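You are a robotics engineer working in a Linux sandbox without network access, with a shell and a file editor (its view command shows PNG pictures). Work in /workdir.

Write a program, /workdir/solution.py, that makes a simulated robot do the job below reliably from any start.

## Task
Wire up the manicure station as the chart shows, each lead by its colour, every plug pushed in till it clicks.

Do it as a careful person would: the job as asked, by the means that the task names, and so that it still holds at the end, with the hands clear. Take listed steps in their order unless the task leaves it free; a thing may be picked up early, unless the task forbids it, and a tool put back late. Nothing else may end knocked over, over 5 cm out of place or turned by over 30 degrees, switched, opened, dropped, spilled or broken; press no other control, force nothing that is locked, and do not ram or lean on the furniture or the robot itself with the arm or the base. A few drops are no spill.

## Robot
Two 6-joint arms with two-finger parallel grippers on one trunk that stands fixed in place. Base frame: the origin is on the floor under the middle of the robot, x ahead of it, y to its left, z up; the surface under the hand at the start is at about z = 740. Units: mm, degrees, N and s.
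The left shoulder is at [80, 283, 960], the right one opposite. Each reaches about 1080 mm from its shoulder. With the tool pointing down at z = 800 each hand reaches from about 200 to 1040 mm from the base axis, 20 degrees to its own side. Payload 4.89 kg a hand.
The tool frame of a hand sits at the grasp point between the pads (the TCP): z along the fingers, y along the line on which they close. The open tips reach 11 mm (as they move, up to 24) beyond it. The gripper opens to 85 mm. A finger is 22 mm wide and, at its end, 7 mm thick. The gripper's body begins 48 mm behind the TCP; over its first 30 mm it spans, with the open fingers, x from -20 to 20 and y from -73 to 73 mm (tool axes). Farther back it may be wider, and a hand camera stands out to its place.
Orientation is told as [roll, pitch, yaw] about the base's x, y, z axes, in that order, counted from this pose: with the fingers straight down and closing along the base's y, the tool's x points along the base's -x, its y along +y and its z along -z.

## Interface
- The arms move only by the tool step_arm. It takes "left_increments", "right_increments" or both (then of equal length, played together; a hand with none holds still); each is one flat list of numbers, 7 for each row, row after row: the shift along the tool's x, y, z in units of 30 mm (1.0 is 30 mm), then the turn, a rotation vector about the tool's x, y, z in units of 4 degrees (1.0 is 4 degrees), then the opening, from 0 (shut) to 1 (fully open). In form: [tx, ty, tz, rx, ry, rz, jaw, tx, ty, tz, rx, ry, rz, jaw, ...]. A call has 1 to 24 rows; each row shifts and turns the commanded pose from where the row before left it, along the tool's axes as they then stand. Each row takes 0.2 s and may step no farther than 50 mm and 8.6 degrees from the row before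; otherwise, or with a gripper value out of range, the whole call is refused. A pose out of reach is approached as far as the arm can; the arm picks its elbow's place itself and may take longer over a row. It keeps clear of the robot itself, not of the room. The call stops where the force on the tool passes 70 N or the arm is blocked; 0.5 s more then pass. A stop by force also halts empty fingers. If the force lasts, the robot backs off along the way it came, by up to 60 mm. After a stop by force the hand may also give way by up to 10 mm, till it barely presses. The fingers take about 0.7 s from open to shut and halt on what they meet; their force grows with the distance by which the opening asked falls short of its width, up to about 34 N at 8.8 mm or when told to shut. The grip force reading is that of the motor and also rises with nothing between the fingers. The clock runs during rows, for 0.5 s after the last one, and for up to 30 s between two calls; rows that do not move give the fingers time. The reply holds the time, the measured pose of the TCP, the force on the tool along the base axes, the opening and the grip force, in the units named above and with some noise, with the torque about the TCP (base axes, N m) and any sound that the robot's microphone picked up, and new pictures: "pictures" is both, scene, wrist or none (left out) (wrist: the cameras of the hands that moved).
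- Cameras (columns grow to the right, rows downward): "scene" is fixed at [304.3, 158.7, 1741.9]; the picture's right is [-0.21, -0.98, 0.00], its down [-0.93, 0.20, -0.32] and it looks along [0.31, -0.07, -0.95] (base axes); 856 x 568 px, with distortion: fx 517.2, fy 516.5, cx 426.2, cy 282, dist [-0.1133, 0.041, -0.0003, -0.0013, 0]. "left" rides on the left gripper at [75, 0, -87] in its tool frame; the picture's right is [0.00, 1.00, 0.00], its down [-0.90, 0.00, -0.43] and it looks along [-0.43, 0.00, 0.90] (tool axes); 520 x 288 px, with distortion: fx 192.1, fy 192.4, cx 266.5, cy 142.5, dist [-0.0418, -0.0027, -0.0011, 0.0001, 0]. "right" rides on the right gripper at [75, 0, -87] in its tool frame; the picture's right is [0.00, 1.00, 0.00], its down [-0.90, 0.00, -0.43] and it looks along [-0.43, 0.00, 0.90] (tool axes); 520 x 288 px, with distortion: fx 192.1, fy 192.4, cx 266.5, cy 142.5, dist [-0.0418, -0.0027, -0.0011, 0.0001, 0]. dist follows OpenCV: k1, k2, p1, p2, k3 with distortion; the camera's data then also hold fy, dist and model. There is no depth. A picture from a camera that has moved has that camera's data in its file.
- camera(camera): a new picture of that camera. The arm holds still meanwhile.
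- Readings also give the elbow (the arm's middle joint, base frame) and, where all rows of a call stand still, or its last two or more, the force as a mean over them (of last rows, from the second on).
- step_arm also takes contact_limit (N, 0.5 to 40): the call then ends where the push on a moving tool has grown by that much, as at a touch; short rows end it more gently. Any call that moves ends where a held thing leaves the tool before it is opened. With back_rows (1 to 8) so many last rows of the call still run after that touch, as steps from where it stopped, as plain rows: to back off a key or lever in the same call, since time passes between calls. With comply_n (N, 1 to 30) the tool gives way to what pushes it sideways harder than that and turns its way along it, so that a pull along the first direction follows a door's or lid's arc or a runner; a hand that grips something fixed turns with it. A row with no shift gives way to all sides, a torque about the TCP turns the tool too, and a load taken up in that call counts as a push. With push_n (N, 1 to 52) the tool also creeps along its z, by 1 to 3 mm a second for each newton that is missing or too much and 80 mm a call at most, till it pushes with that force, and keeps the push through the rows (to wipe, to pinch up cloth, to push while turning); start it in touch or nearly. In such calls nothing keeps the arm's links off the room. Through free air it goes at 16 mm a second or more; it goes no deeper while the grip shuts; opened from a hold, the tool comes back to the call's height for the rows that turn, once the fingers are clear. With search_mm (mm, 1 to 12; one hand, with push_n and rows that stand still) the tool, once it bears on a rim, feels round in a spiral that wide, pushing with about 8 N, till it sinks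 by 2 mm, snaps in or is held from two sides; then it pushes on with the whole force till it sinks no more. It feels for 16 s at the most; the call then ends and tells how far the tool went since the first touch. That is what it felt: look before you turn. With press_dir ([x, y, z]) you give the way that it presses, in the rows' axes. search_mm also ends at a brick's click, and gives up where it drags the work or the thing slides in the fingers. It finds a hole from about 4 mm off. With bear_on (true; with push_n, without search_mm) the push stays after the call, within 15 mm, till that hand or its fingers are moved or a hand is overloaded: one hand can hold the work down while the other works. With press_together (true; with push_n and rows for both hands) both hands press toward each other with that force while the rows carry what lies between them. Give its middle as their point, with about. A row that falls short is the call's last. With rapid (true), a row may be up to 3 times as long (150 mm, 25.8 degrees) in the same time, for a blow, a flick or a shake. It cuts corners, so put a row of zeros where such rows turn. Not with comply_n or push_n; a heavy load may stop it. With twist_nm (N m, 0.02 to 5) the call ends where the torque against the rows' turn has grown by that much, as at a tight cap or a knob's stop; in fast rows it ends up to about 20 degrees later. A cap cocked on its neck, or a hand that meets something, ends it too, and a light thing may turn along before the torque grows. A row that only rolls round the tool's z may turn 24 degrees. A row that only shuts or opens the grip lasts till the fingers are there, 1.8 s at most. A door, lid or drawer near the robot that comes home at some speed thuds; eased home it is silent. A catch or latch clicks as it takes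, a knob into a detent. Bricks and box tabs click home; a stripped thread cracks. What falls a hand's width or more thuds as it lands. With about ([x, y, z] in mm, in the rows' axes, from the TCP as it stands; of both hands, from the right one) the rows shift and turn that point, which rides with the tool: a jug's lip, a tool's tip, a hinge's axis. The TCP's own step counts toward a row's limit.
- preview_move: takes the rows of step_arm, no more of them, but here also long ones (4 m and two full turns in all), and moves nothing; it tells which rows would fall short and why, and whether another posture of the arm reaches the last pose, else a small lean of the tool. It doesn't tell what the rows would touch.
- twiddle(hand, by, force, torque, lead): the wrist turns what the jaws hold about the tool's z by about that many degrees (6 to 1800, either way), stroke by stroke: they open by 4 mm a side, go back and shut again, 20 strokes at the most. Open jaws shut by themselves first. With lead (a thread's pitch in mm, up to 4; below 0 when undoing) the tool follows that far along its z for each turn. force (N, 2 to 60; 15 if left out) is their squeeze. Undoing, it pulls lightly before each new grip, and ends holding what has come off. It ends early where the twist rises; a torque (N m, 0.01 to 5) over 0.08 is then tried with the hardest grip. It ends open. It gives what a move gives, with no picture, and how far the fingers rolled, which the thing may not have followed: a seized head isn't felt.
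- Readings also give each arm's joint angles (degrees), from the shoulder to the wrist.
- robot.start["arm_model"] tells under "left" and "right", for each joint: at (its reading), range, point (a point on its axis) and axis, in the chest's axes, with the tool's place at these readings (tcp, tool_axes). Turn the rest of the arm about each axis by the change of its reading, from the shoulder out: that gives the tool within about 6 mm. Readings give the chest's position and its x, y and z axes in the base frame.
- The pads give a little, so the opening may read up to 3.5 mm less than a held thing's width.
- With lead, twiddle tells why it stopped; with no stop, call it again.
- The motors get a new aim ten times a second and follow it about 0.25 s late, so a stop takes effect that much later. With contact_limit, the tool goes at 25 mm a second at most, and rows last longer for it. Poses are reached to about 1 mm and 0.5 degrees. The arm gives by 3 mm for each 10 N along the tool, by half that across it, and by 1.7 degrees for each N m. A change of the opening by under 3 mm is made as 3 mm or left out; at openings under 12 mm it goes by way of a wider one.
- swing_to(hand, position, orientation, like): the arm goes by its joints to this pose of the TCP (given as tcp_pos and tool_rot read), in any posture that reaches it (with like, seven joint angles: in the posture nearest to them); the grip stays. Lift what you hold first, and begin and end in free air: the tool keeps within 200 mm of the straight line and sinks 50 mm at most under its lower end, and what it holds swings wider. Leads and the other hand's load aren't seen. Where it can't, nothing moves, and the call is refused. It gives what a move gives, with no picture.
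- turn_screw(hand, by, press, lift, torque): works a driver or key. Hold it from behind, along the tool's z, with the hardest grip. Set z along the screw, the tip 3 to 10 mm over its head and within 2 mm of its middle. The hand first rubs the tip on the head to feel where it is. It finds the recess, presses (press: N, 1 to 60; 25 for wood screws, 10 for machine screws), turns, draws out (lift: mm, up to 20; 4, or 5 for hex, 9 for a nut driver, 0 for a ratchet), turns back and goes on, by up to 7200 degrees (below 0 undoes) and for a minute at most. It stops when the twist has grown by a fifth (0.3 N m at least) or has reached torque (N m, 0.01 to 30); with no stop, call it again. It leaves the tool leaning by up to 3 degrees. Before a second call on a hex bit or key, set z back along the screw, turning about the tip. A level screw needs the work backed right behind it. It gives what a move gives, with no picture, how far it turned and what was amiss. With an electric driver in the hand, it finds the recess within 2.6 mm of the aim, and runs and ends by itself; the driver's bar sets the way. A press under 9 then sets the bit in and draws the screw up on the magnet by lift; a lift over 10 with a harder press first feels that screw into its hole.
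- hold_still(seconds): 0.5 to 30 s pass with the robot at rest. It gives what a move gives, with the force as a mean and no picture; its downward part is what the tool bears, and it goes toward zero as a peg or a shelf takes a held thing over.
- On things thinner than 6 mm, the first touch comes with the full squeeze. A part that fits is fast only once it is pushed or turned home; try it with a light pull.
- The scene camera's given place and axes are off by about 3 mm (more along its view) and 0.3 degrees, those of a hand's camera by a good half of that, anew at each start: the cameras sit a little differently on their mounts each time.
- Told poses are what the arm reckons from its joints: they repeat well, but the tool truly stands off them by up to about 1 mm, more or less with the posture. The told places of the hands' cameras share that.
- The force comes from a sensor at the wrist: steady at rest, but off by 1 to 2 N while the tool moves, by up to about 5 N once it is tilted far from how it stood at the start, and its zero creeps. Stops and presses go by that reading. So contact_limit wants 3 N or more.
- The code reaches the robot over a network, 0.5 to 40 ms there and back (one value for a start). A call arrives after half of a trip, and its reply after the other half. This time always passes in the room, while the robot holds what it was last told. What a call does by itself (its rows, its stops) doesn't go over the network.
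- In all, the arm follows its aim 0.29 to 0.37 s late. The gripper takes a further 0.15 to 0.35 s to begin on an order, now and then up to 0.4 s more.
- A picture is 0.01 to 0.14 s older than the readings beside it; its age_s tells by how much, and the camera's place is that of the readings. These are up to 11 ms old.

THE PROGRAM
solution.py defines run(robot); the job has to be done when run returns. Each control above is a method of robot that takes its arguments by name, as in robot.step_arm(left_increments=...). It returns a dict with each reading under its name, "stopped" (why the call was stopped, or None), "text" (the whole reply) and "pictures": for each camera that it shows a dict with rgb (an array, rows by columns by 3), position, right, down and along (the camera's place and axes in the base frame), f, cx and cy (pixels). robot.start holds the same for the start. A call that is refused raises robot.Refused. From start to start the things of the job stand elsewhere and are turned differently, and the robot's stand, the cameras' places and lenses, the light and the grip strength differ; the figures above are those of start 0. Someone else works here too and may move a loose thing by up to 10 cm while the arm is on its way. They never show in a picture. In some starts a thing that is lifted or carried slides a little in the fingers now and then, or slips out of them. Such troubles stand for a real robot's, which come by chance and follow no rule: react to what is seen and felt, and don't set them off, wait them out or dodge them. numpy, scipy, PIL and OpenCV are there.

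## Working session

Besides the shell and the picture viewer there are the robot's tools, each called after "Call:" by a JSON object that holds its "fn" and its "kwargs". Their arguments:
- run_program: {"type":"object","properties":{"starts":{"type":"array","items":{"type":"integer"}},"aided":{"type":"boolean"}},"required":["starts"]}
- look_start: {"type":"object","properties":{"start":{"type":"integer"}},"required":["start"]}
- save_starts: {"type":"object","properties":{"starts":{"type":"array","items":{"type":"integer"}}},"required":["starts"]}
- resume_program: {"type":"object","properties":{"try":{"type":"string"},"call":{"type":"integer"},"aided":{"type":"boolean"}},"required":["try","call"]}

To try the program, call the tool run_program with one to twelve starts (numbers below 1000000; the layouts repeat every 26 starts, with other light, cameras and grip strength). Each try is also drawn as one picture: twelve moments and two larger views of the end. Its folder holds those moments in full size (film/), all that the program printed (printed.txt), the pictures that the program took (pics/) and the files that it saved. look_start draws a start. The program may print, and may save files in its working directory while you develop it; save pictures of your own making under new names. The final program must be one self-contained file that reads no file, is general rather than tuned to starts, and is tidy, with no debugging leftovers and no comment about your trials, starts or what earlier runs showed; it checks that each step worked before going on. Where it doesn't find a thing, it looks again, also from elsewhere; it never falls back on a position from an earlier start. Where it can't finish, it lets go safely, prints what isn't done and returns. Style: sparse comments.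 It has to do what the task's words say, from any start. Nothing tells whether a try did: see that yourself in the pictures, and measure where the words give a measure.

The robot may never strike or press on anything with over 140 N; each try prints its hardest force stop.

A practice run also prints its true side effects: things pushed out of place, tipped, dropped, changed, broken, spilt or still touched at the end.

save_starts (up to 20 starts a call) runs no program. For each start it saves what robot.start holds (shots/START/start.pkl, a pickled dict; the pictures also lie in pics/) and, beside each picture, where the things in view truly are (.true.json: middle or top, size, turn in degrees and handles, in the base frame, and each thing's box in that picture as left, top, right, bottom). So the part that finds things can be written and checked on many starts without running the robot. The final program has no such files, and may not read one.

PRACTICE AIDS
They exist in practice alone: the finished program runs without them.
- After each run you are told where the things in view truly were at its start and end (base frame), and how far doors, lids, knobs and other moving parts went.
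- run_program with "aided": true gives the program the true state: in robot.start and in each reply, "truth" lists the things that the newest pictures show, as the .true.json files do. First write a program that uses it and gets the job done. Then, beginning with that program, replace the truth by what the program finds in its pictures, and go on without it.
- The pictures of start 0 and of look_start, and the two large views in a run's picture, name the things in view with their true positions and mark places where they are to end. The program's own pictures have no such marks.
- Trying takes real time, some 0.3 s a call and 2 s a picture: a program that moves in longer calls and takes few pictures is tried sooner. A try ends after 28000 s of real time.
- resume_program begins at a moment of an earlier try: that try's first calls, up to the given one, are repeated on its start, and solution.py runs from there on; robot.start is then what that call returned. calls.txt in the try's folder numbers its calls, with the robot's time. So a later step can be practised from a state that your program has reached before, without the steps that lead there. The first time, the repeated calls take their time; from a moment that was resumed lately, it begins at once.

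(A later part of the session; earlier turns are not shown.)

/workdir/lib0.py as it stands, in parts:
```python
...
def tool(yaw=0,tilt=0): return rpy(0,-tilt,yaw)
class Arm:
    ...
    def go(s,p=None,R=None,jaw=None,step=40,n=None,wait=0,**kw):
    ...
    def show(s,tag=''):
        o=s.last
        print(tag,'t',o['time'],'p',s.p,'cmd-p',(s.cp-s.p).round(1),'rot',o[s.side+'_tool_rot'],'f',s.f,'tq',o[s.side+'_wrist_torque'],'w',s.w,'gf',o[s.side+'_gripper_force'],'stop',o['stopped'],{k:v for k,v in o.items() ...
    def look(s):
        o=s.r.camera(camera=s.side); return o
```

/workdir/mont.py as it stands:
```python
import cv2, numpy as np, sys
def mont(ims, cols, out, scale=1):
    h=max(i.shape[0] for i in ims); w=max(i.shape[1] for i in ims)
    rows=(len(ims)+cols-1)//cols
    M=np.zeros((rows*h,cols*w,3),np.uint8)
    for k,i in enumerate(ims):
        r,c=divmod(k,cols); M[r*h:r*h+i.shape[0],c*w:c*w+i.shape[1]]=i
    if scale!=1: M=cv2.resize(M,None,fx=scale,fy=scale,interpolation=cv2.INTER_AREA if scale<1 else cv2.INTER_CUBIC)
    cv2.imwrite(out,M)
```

View /workdir/v/a.png

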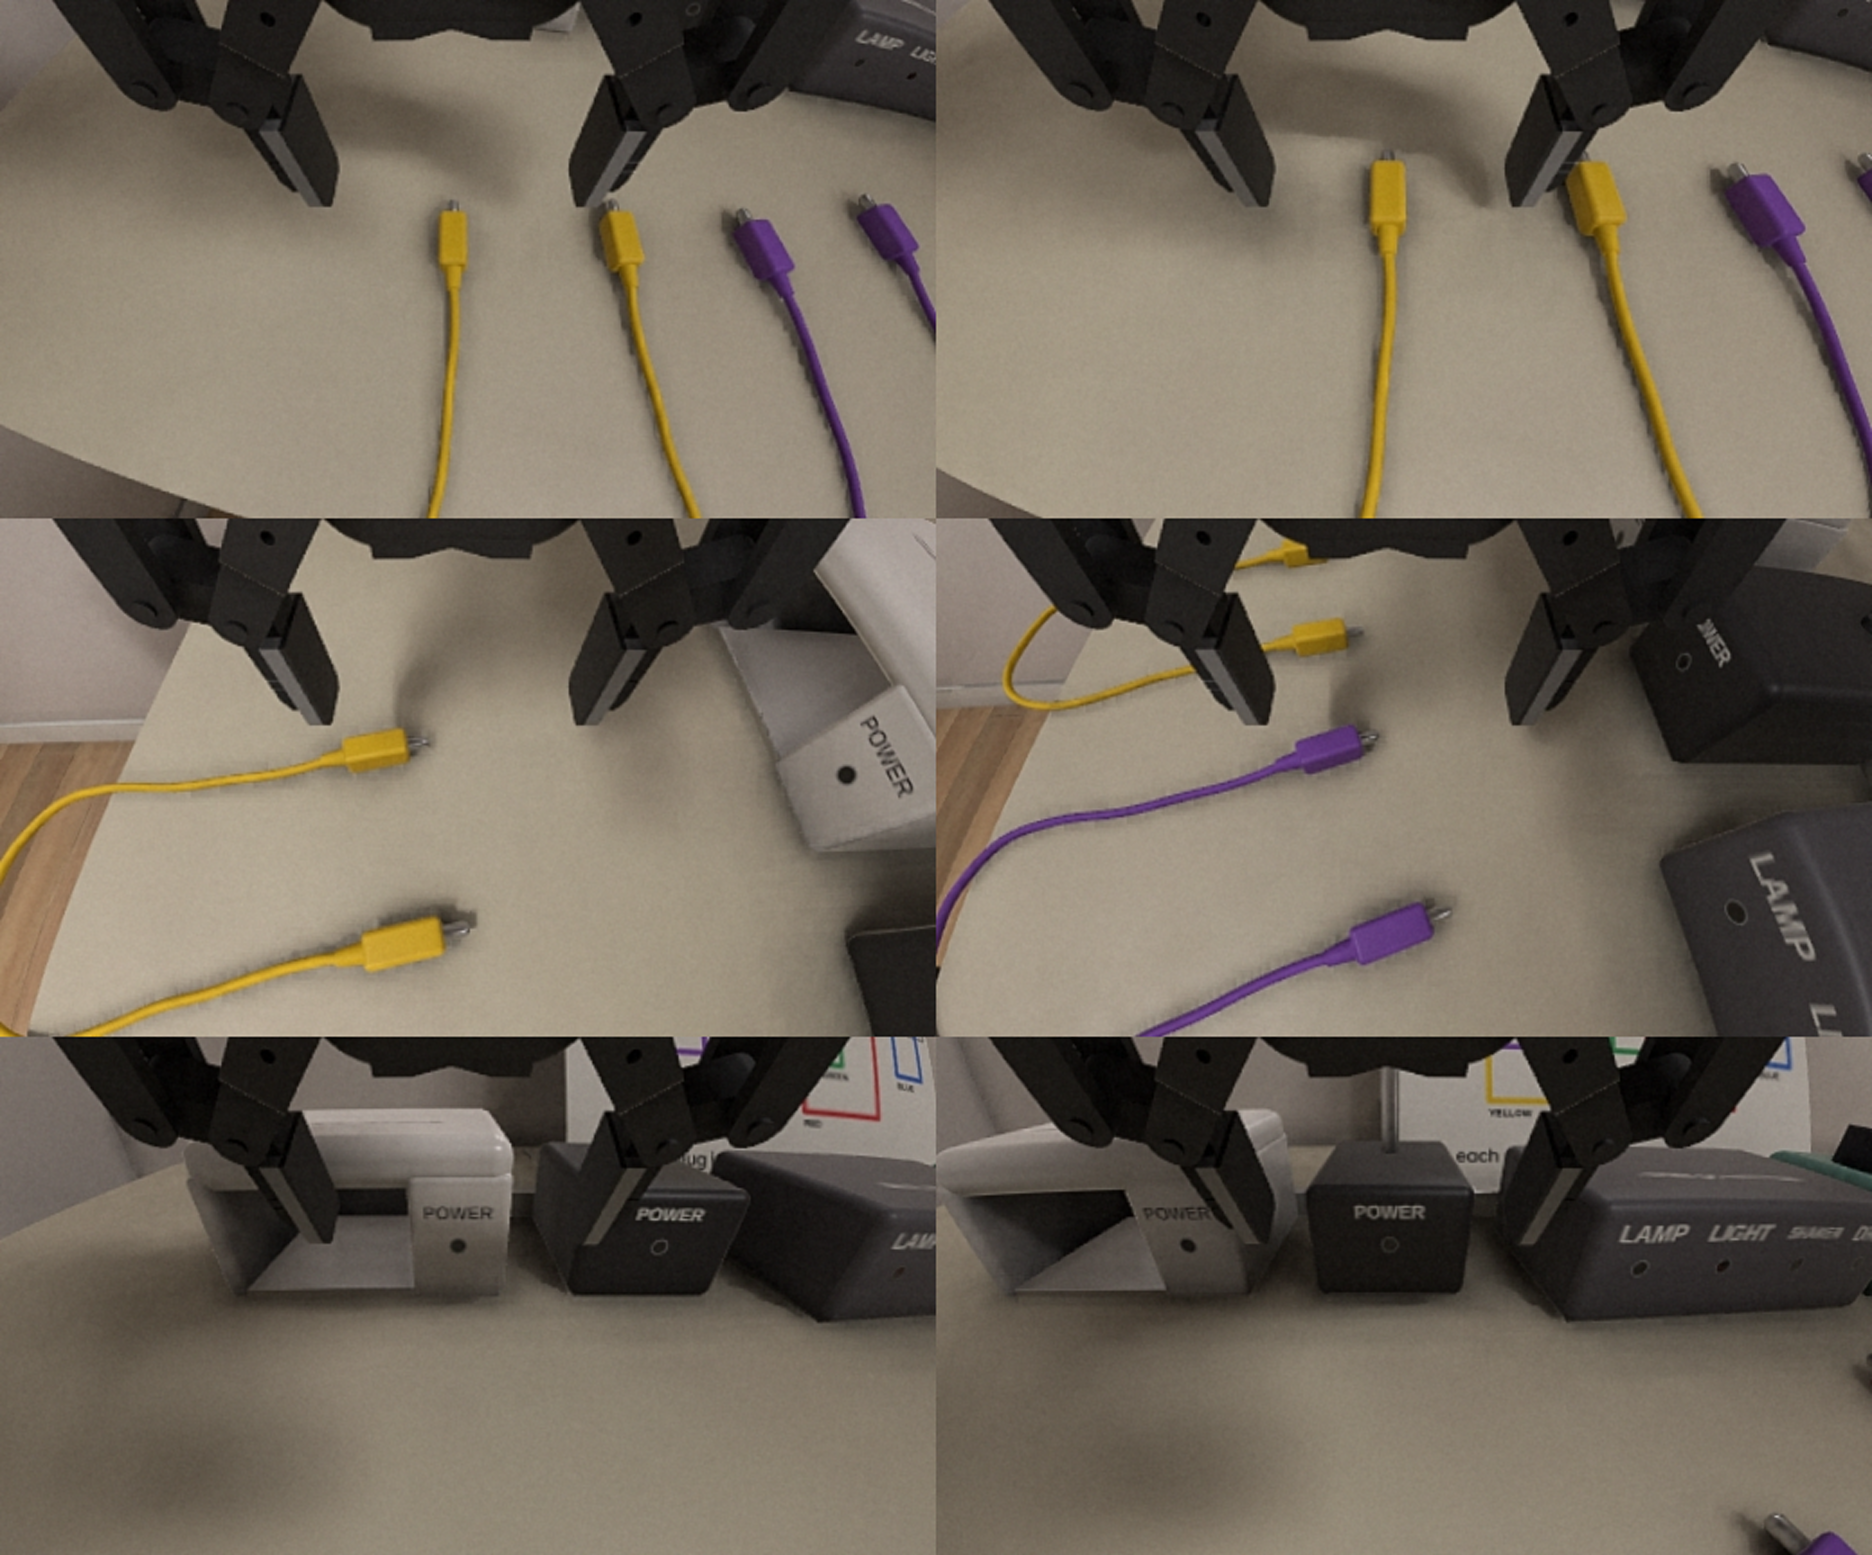

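View /workdir/v/b.png

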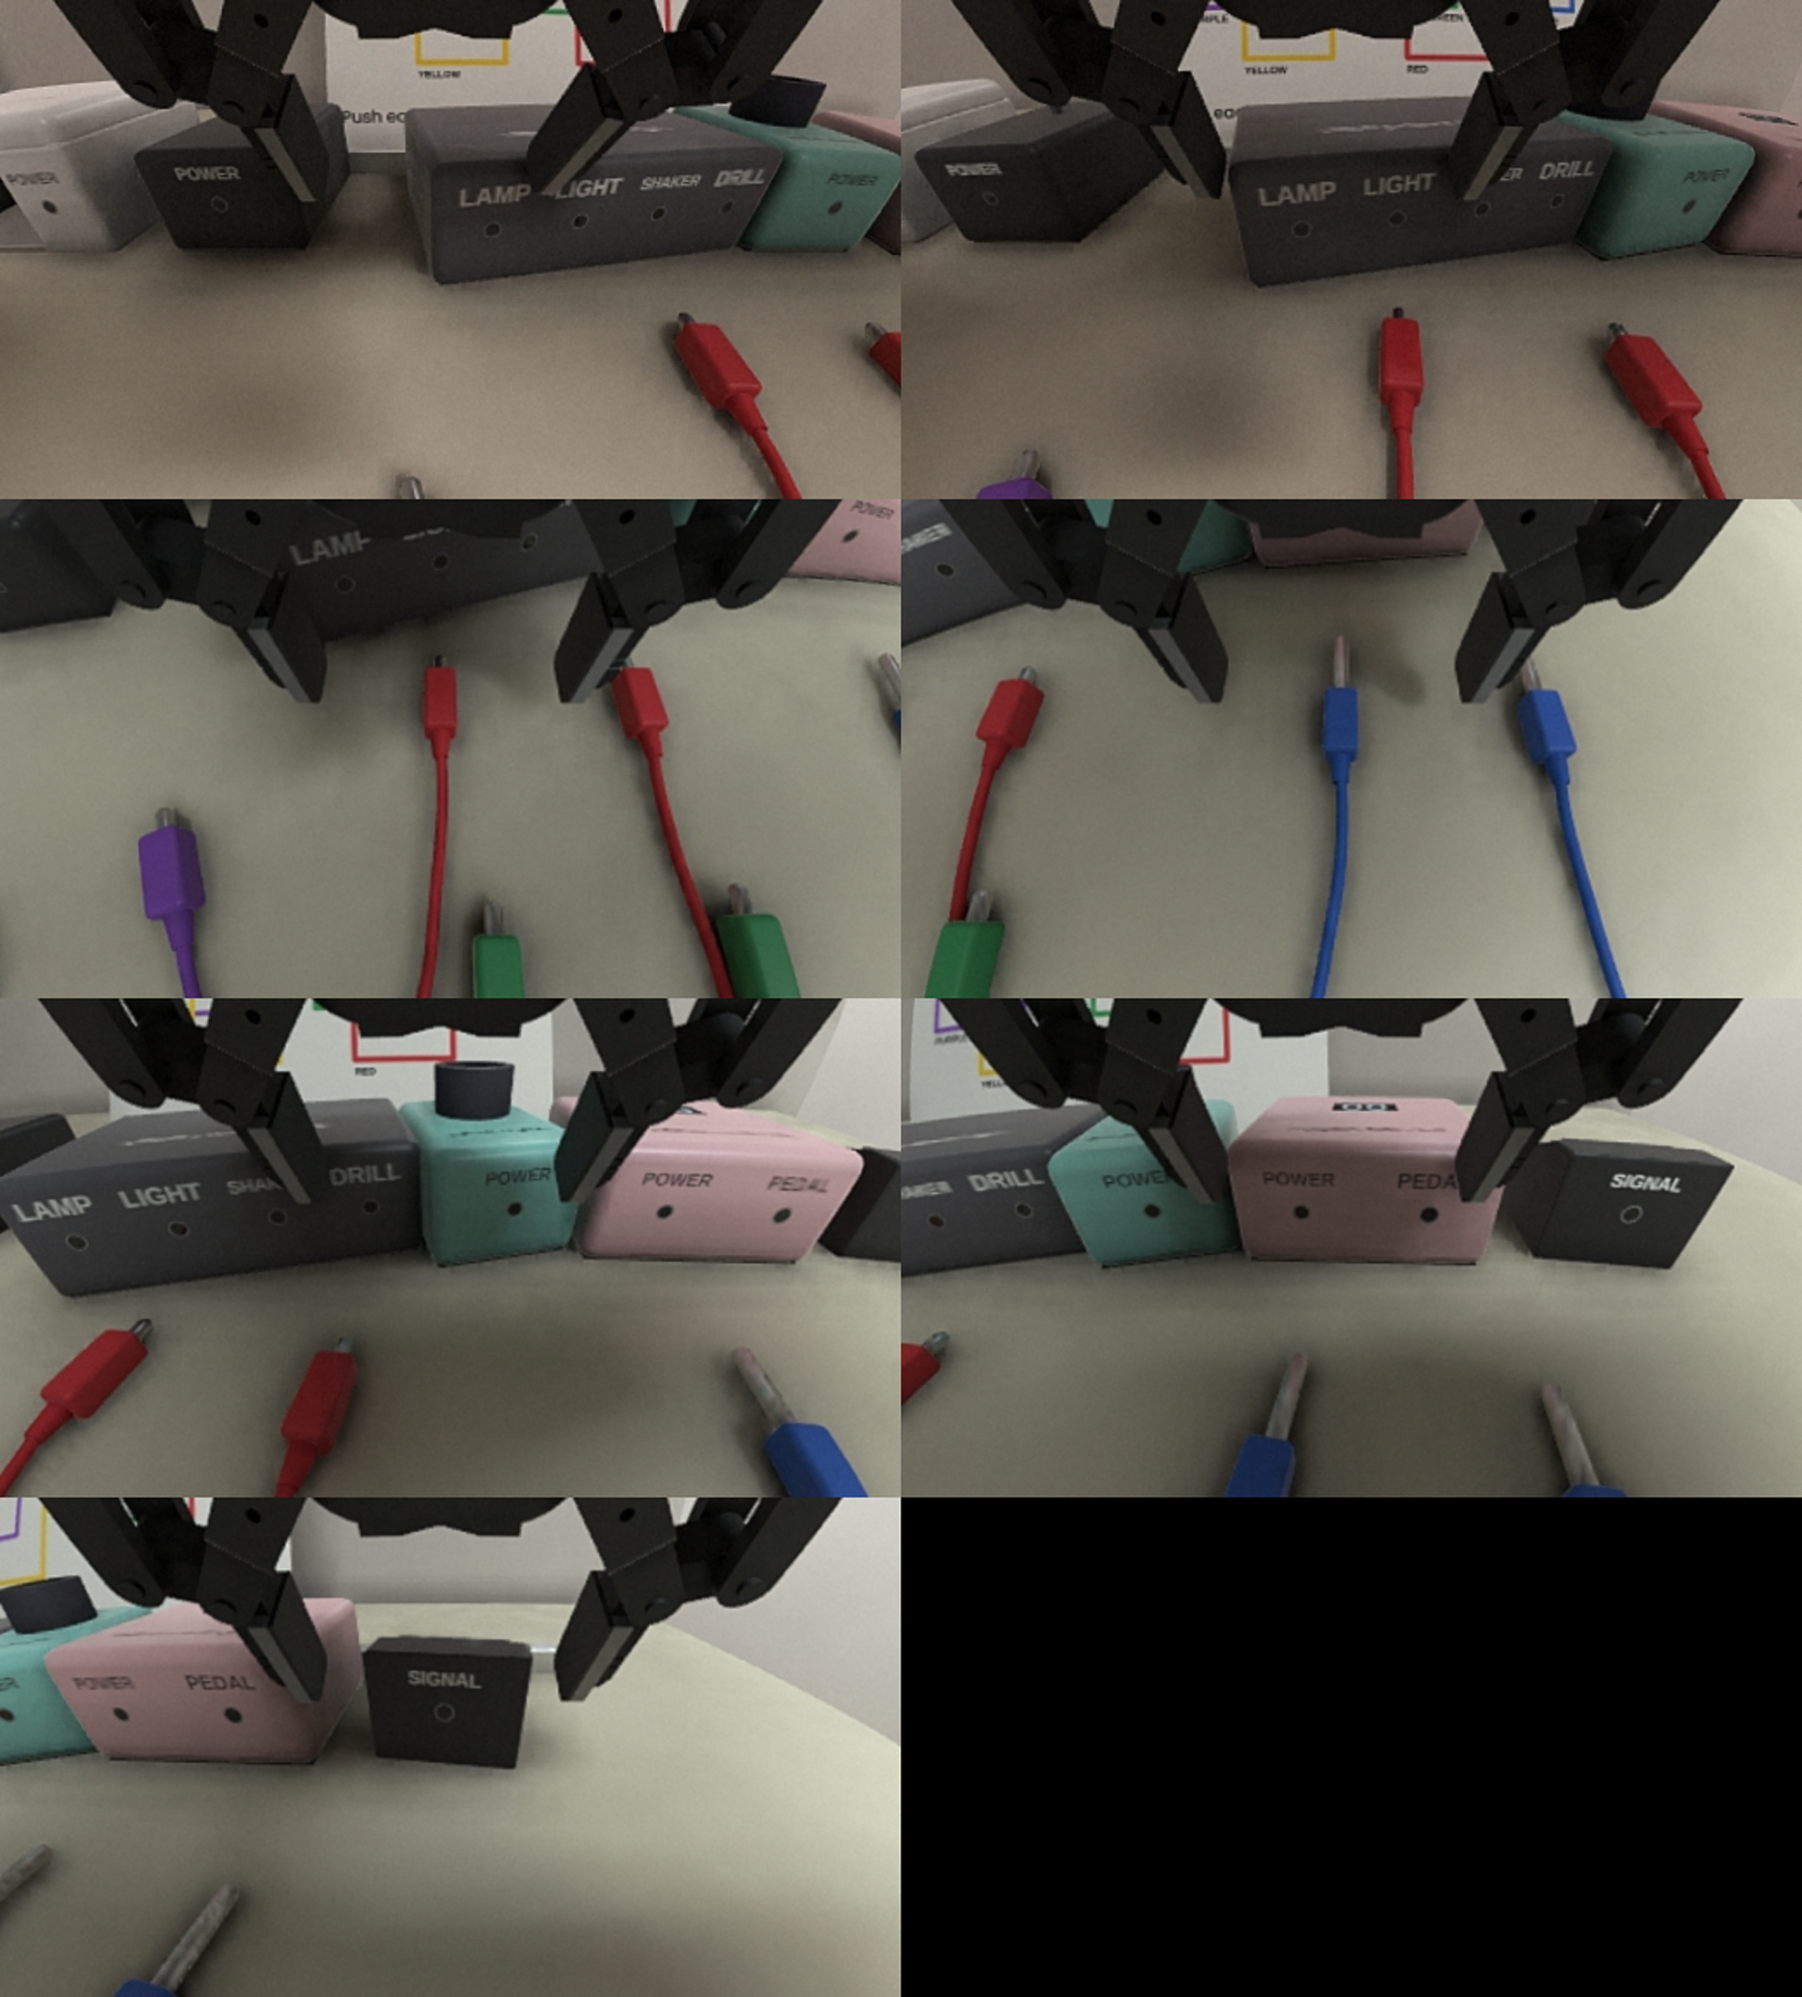

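```bash
cd /workdir; cat > camt.py <<'E'
import numpy as np, cv2, json, glob
from mont import mont
def load(f):
    d=json.load(open(f.replace('.png','.json')))
    for k in ('position','right','down','along','dist'): d[k]=np.array(d[k],float)
    d['rgb']=cv2.imread(f)[:,:,::-1].copy(); return d
def proj(c,P):
    P=np.asarray(P,float); q=(P-c['position'])@np.array([c['right'],c['down'],c['along']]).T
    x=q[...,0]/q[...,2]; y=q[...,1]/q[...,2]; k1,k2,p1,p2,k3=c['dist']; r=x*x+y*y
    g=1+k1*r+k2*r*r+k3*r**3
    return np.stack([c['f']*(x*g+2*p1*x*y+p2*(r+2*x*x))+c['cx'],c['fy']*(y*g+p1*(r+2*y*y)+2*p2*x*y)+c['cy']],-1)
def ray(c,uv):
    K=np.array([[c['f'],0,c['cx']],[0,c['fy'],c['cy']],[0,0,1]])
    x,y=cv2.undistortPoints(np.array([[uv]],float),K,c['dist'])[0,0]
    d=x*c['right']+y*c['down']+c['along']; return d/np.linalg.norm(d)
def tri(obs):
    A=np.zeros((3,3));b=np.zeros(3)
    for c,uv in obs:
        d=ray(c,uv);M=np.eye(3)-np.outer(d,d);A+=M;b+=M@c['position']
    P=np.linalg.solve(A,b); return P,[(proj(c,P)-uv).round(1) for c,uv in obs]
def rect(c,o,eu,ev,us,vs):
    P=np.array(o)+us[None,:,None]*np.array(eu)+vs[:,None,None]*np.array(ev)
    uv=proj(c,P).astype(np.float32)
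    return cv2.remap(c['rgb'],uv[...,0],uv[...,1],cv2.INTER_CUBIC)
E
python3 -c "
from camt import *
L=lambda n:load(glob.glob(f'runs/005_start0/pics/{n:03d}_*.png')[0])
def px(x,y,s): return (519-((x+.5)/s-.5),287-((y+.5)/s-.5))
s=1.8;t=1.8*1820/1872
print('lamp',tri([(L(12),px(458,1245-1037,s)),(L(14),px(1187-936,1245-1037,s)),(L(7),px(846,774-518,s))]))
print('ring',tri([(L(12),px(659,1246-1037,s)),(L(14),px(1389-936,1244-1037,s)),(L(9),px(1683-936,661-518,s))]))
print('h0',tri([(L(14),px(1639-936,1267-1037,s)),(L(9),px(1736-936,912-518,s)),(L(16),px(497,231,t))]))
for n,a,b in [('h0',(77,1254),None),('h1',(180,1240),None),('h2',(280,1228),(946,1232)),('h3',(374,1218),(1033,1221)),('sh',(519,1220),(1164,1222)),('d0',(671,1223),(1314,1223)),('d1',(790,1226),(1443,1226))]:
  if b: print(n,tri([(L(27),px(a[0],a[1]-1008,t)),(L(29),px(b[0]-910,b[1]-1008,t))]))
print('ped',tri([(L(32),px(448,1728-1512,t)),(L(29),px(1648-910,1225-1008,t))]))
ims=[]
for n,c,y in [(2,(565,361),12),(4,(565,361),12),(7,(565,361),12),(22,(676,44),-6),(25,(651,-171),-9)]:
  a=np.radians(y);e=[np.cos(a),np.sin(a),0];v=[np.sin(a),-np.cos(a),0]
  row=[]
  for z in (753,746.5):
    im=rect(L(n),[*c,z],e,v,np.arange(-50,45,.125),np.arange(-14,14,.125))[:,:,::-1].copy()
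    for x in range(-50,45,5): cv2.line(im,((x+50)*8,0),((x+50)*8,20 if x else 50),(0,0,0))
    for x in (-6.5,0,6.5): cv2.line(im,(0,int((x+14)*8)),(40,int((x+14)*8)),(0,0,0));cv2.line(im,(720,int((x+14)*8)),(760,int((x+14)*8)),(0,0,0))
    ims.append(im)
mont(ims,2,'v/a.png')
"
```

```text
lamp (array([749.27948653, 338.21668933, 770.22949582]), [array([ 0.1, -1.4]), array([ 2.3, -1.4]), array([-5.5, -1.1])])
ring (array([749.79370295, 246.36679312, 769.92475498]), [array([-1.4, -1.4]), array([ 1.1, -1.3]), array([-3.2,  1.5])])
h0 (array([732.88859057, 132.98352021, 766.63145918]), [array([-10. ,  -3.2]), array([-13.5, -19.9]), array([22.4, -0.5])])
h2 (array([ 7.39779250e+02, -4.01564712e-01,  7.66172036e+02]), [array([0. , 0.2]), array([-0. , -0.2])])
h3 (array([747.85244964, -40.15608253, 766.67017746]), [array([0. , 0.3]), array([-0. , -0.3])])
sh (array([ 745.78100384, -105.07861009,  766.54479579]), [array([0. , 0.1]), array([-0. , -0.1])])
d0 (array([ 742.91042059, -173.05434374,  767.05961595]), [array([-0. ,  0.3]), array([-0. , -0.3])])
d1 (array([ 739.85793873, -228.71957219,  767.56139828]), [array([ 0. , -0.1]), array([-0. ,  0.1])])
ped (array([ 741.33112604, -322.48416175,  767.72483861]), [array([-0. ,  0.1]), array([ 0. , -0.1])])
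```

View /workdir/v/a.png

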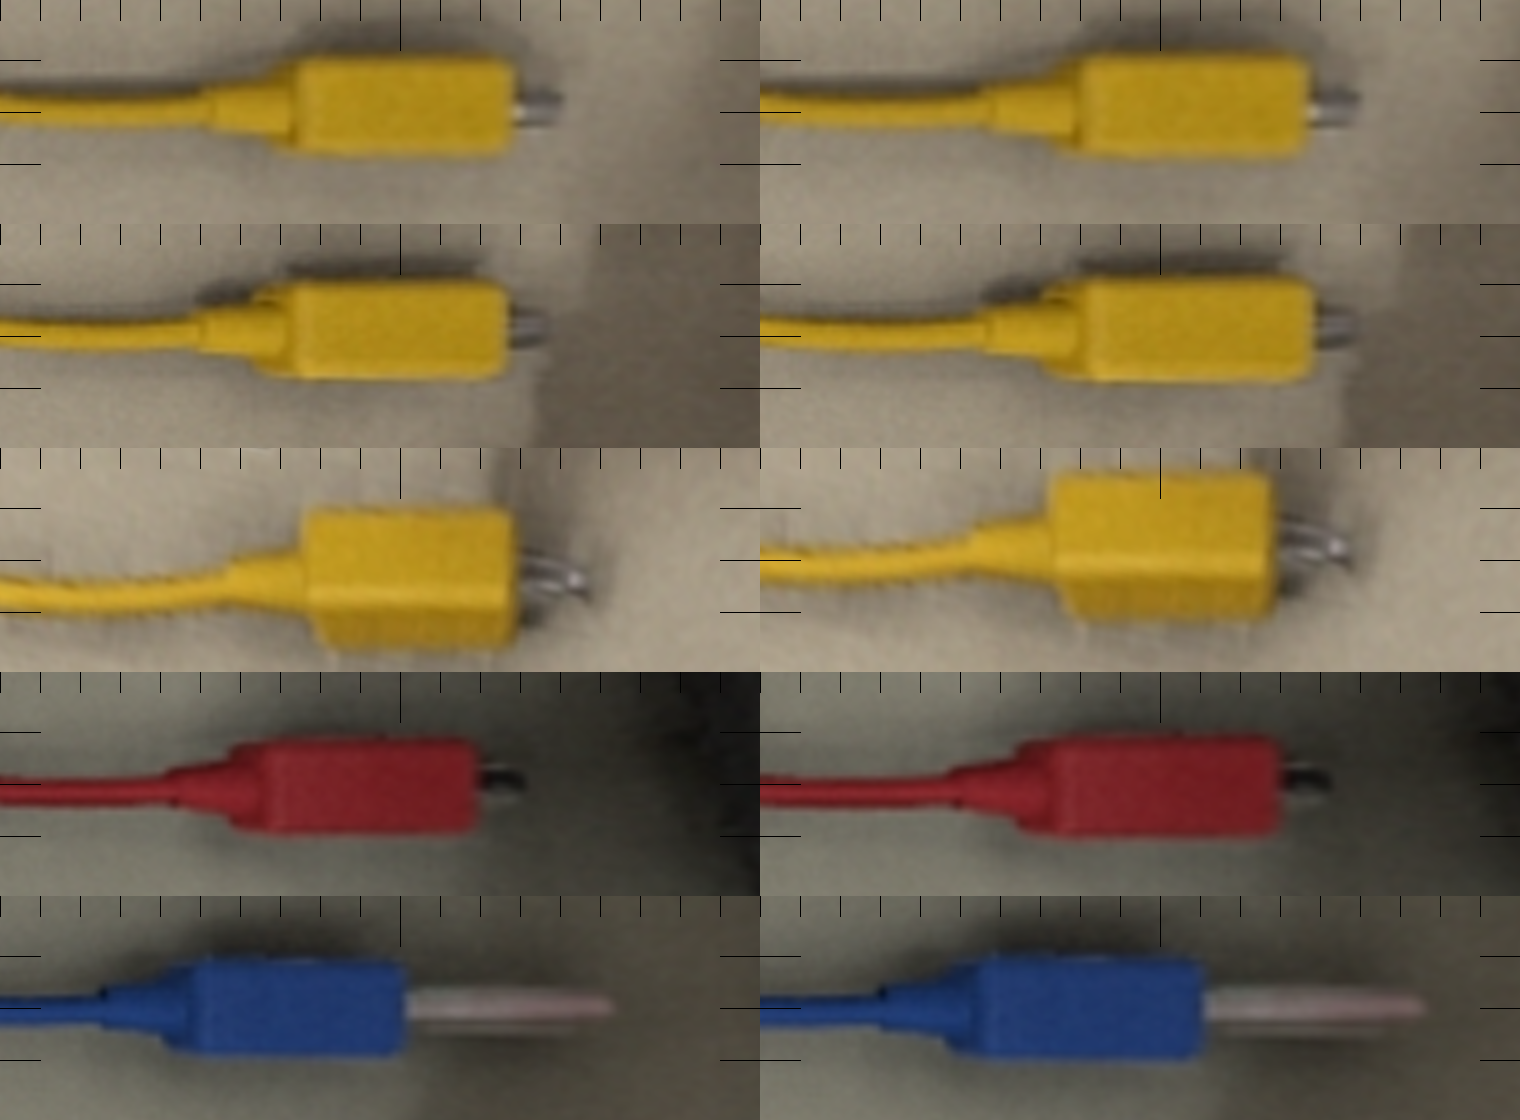

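```bash
cd /workdir; cat > e2.py <<'E'
def hd(y): return np.array([np.cos(np.radians(y)),np.sin(np.radians(y)),0])
Z=np.array([0,0,1.])
def tr(o):
    for t in o.get('truth',[]):
        if 'lead' not in t['name']: print('   ',t['name'],t['centre'],t['yaw']+90,t['tilt'])
def settle(A,p):
    for _ in range(2):
        e=p-A.p
        if np.linalg.norm(e)>.3: A.go(A.cp+e)
def job(robot,A,c,yaw,pin,sock,syaw,tilt=15):
    c=np.array(c,float); g=c+hd(yaw)*(-(38+pin)/2+10+10); g[2]=746.5
    R=tool(yaw,tilt); d=24-(6.5-1.2-11*np.sin(np.radians(tilt)))/np.cos(np.radians(tilt))
    p=g-R[:,2]*d
    A.go(p+Z*60,R,jaw=.4); A.look()
    A.go(p+Z*10); settle(A,p+Z*10); A.go(A.cp-Z*10,contact_limit=6); A.show('down'); A.look()
    A.go(jaw=0); A.show('shut'); A.look()
    A.go(A.cp+Z*40); A.show('up'); tr(A.look())
    R=tool(syaw,tilt); u=hd(syaw); p=np.array(sock)-u*(18+pin)-R[:,2]*d
    A.go(p-u*25+Z*15,R); A.go(p-u*25-Z*8); A.look(); A.go(p-u*4); settle(A,p-u*4); A.show('pre'); tr(A.look())
    for k in range(45):
        o=A.go(A.cp+u*(2 if k>10 else 1)); A.show(f'{k} s={(A.p-p)@u:.1f}')
        if k==0: print(o['text'], o.keys())
        if 'click' in o['text']: print(o['text'],o.keys()); break
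        if k%8==7: A.look()
        if abs(A.f[0])>50: break
    tr(A.look())
    for k in range(3):
        A.go(A.cp+u); A.show(f'more s={(A.p-p)@u:.1f}')
    A.go(A.cp+u*(A.f@u)*.15); A.show('relax')
    A.go(jaw=.35); A.show('open'); A.look(); A.go(A.cp+Z*60-u*20); tr(A.look()); robot.camera(camera='scene')
def run(robot):
    L=Arm(robot,'left'); R=Arm(robot,'right')
    job(robot,R,[651,-171,746],-9,30,[737.4,-215.1,768],-6)
    job(robot,L,[565,361,746],12,10,[750,245,768],0)
    L.go(L.cp+Z*150); robot.camera(camera='scene'); tr(L.look())
E
cat lib0.py e2.py > solution.py
```

```text
(no output)
```

Call:
{"fn": "run_program", "kwargs": {"starts": [0], "aided": true}}

```text
start 0: the program ran to its end; ended at 97 s after 130 calls; force stops 0; side effects: none; picture: runs/006_start0/film.png
truly, at the start (base frame, mm): purple lead middle [502.0, 138.0, 743.0]; purple plug middle [593.0, 213.0, 746.0], turned -70.0 degrees; purple plug middle [620.0, 138.0, 746.0], turned -70.0 degrees; yellow lead middle [465.0, 298.0, 742.0]; yellow plug middle [565.0, 361.0, 746.0], turned -78.0 degrees; yellow plug middle [582.0, 283.0, 746.0], turned -78.0 degrees; green lead middle [466.0, 9.0, 742.0]; green plug middle [579.0, 38.0, 747.0], turned -96.0 degrees; green plug middle [575.0, -42.0, 746.0], turned -96.0 degrees; red lead middle [561.0, 15.0, 743.0]; red plug middle [676.0, 44.0, 746.0], turned -96.0 degrees; red plug middle [668.0, -35.0, 746.0], turned -95.0 degrees; blue lead middle [525.0, -191.0, 743.0]; blue plug middle [651.0, -171.0, 746.0], turned -99.0 degrees; blue plug middle [639.0, -250.0, 746.0], turned -99.0 degrees; drill unit middle [795.0, -193.0, 770.0], turned -96.0 degrees
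truly, at the end (base frame, mm): purple lead middle [502.0, 137.0, 743.0]; purple plug middle [593.0, 213.0, 746.0], turned -68.0 degrees; purple plug middle [620.0, 138.0, 746.0], turned -70.0 degrees; yellow lead middle [595.0, 247.0, 748.0]; yellow plug middle [737.0, 245.0, 770.0], turned -90.0 degrees; yellow plug middle [645.0, 281.0, 746.0], turned -41.0 degrees; green lead middle [466.0, 9.0, 742.0]; green plug middle [579.0, 38.0, 747.0], turned -96.0 degrees; green plug middle [575.0, -42.0, 746.0], turned -96.0 degrees; red lead middle [561.0, 15.0, 743.0]; red plug middle [676.0, 44.0, 746.0], turned -96.0 degrees; red plug middle [668.0, -35.0, 746.0], turned -95.0 degrees; blue lead middle [580.0, -196.0, 748.0]; blue plug middle [733.0, -221.0, 770.0], turned -92.0 degrees; blue plug middle [640.0, -251.0, 746.0], turned -95.0 degrees; drill unit middle [804.0, -194.0, 770.0], turned -91.0 degrees
, -12.7, -0.1] f [-48.5   5.9  10.9] tq [0.01, 0.84, 0.0] w 12.8 gf 33.9 stop None {}
25 s=18.5 t 88.5 p [734.9 244.7 788.1] cmd-p [18.5  0.6  0.4] rot [0.2, -12.6, -0.1] f [-54.9   4.9  11.7] tq [0.03, 0.87, 0.02] w 12.8 gf 33.7 stop None {}
    purple plug [593.0, 213.0, 746.0] 22.0 90
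    purple plug [620.0, 138.0, 746.0] 20.0 90
    yellow plug [737.0, 245.0, 770.0] 0.0 90
    yellow plug [645.0, 281.0, 746.0] 49.0 90
    green plug [579.0, 38.0, 747.0] -6.0 88
    green plug [575.0, -42.0, 746.0] -6.0 90
    red plug [676.0, 44.0, 746.0] -6.0 90
    red plug [668.0, -35.0, 746.0] -5.0 90
    blue plug [733.0, -221.0, 770.0] -2.0 91
    blue plug [640.0, -251.0, 746.0] -5.0 90
    desk ring light [806.0, 245.0, 861.0] 0.0 0
more s=18.6 t 89.4 p [735.  244.7 788.2] cmd-p [19.4  0.6  0.3] rot [0.3, -12.5, -0.1] f [-58.6   5.7  12.6] tq [0.03, 0.86, 0.02] w 12.8 gf 34.1 stop None {}
more s=18.6 t 90.3 p [735.  244.7 788.2] cmd-p [20.4  0.6  0.3] rot [0.3, -12.4, -0.1] f [-61.6   6.6  13.2] tq [0.02, 0.91, 0.02] w 12.8 gf 33.1 stop None {}
more s=18.7 t 91.2 p [735.1 244.7 788.2] cmd-p [21.3  0.6  0.3] rot [0.3, -12.3, -0.1] f [-64.8   7.5  13.5] tq [0.02, 0.92, 0.03] w 12.8 gf 33.3 stop None {}
relax t 92.0 p [734.7 244.7 788. ] cmd-p [12.   0.6  0.5] rot [0.2, -13.1, -0.1] f [-33.8   1.8   7.5] tq [0.05, 0.77, 0.0] w 12.8 gf 33.9 stop None {}
open t 94.1 p [734.6 244.7 787.9] cmd-p [12.1  0.6  0.6] rot [0.2, -13.1, 0.0] f [0.4 0.1 0.3] tq [-0.02, 0.07, -0.04] w 30.0 gf 0.0 stop None {}
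    purple plug [593.0, 213.0, 746.0] 22.0 90
    purple plug [620.0, 138.0, 746.0] 20.0 90
    yellow plug [737.0, 245.0, 770.0] 0.0 91
    yellow plug [645.0, 281.0, 746.0] 49.0 90
    green plug [579.0, 38.0, 747.0] -6.0 88
    green plug [575.0, -42.0, 746.0] -6.0 90
    red plug [676.0, 44.0, 746.0] -6.0 90
    red plug [668.0, -35.0, 746.0] -5.0 90
    blue plug [733.0, -221.0, 770.0] -2.0 91
    blue plug [640.0, -251.0, 746.0] -5.0 90
    desk ring light [806.0, 245.0, 861.0] 0.0 0
    purple plug [593.0, 213.0, 746.0] 22.0 90
    purple plug [620.0, 138.0, 746.0] 20.0 90
    yellow plug [737.0, 245.0, 770.0] 0.0 91
    yellow plug [645.0, 281.0, 746.0] 49.0 90
    green plug [579.0, 38.0, 747.0] -6.0 88
    green plug [575.0, -42.0, 746.0] -6.0 90
    red plug [676.0, 44.0, 746.0] -6.0 90
    red plug [668.0, -35.0, 746.0] -5.0 90
    blue plug [733.0, -221.0, 770.0] -2.0 91
    blue plug [640.0, -251.0, 746.0] -5.0 90
    drill unit [804.0, -194.0, 770.0] -1.0 0
```

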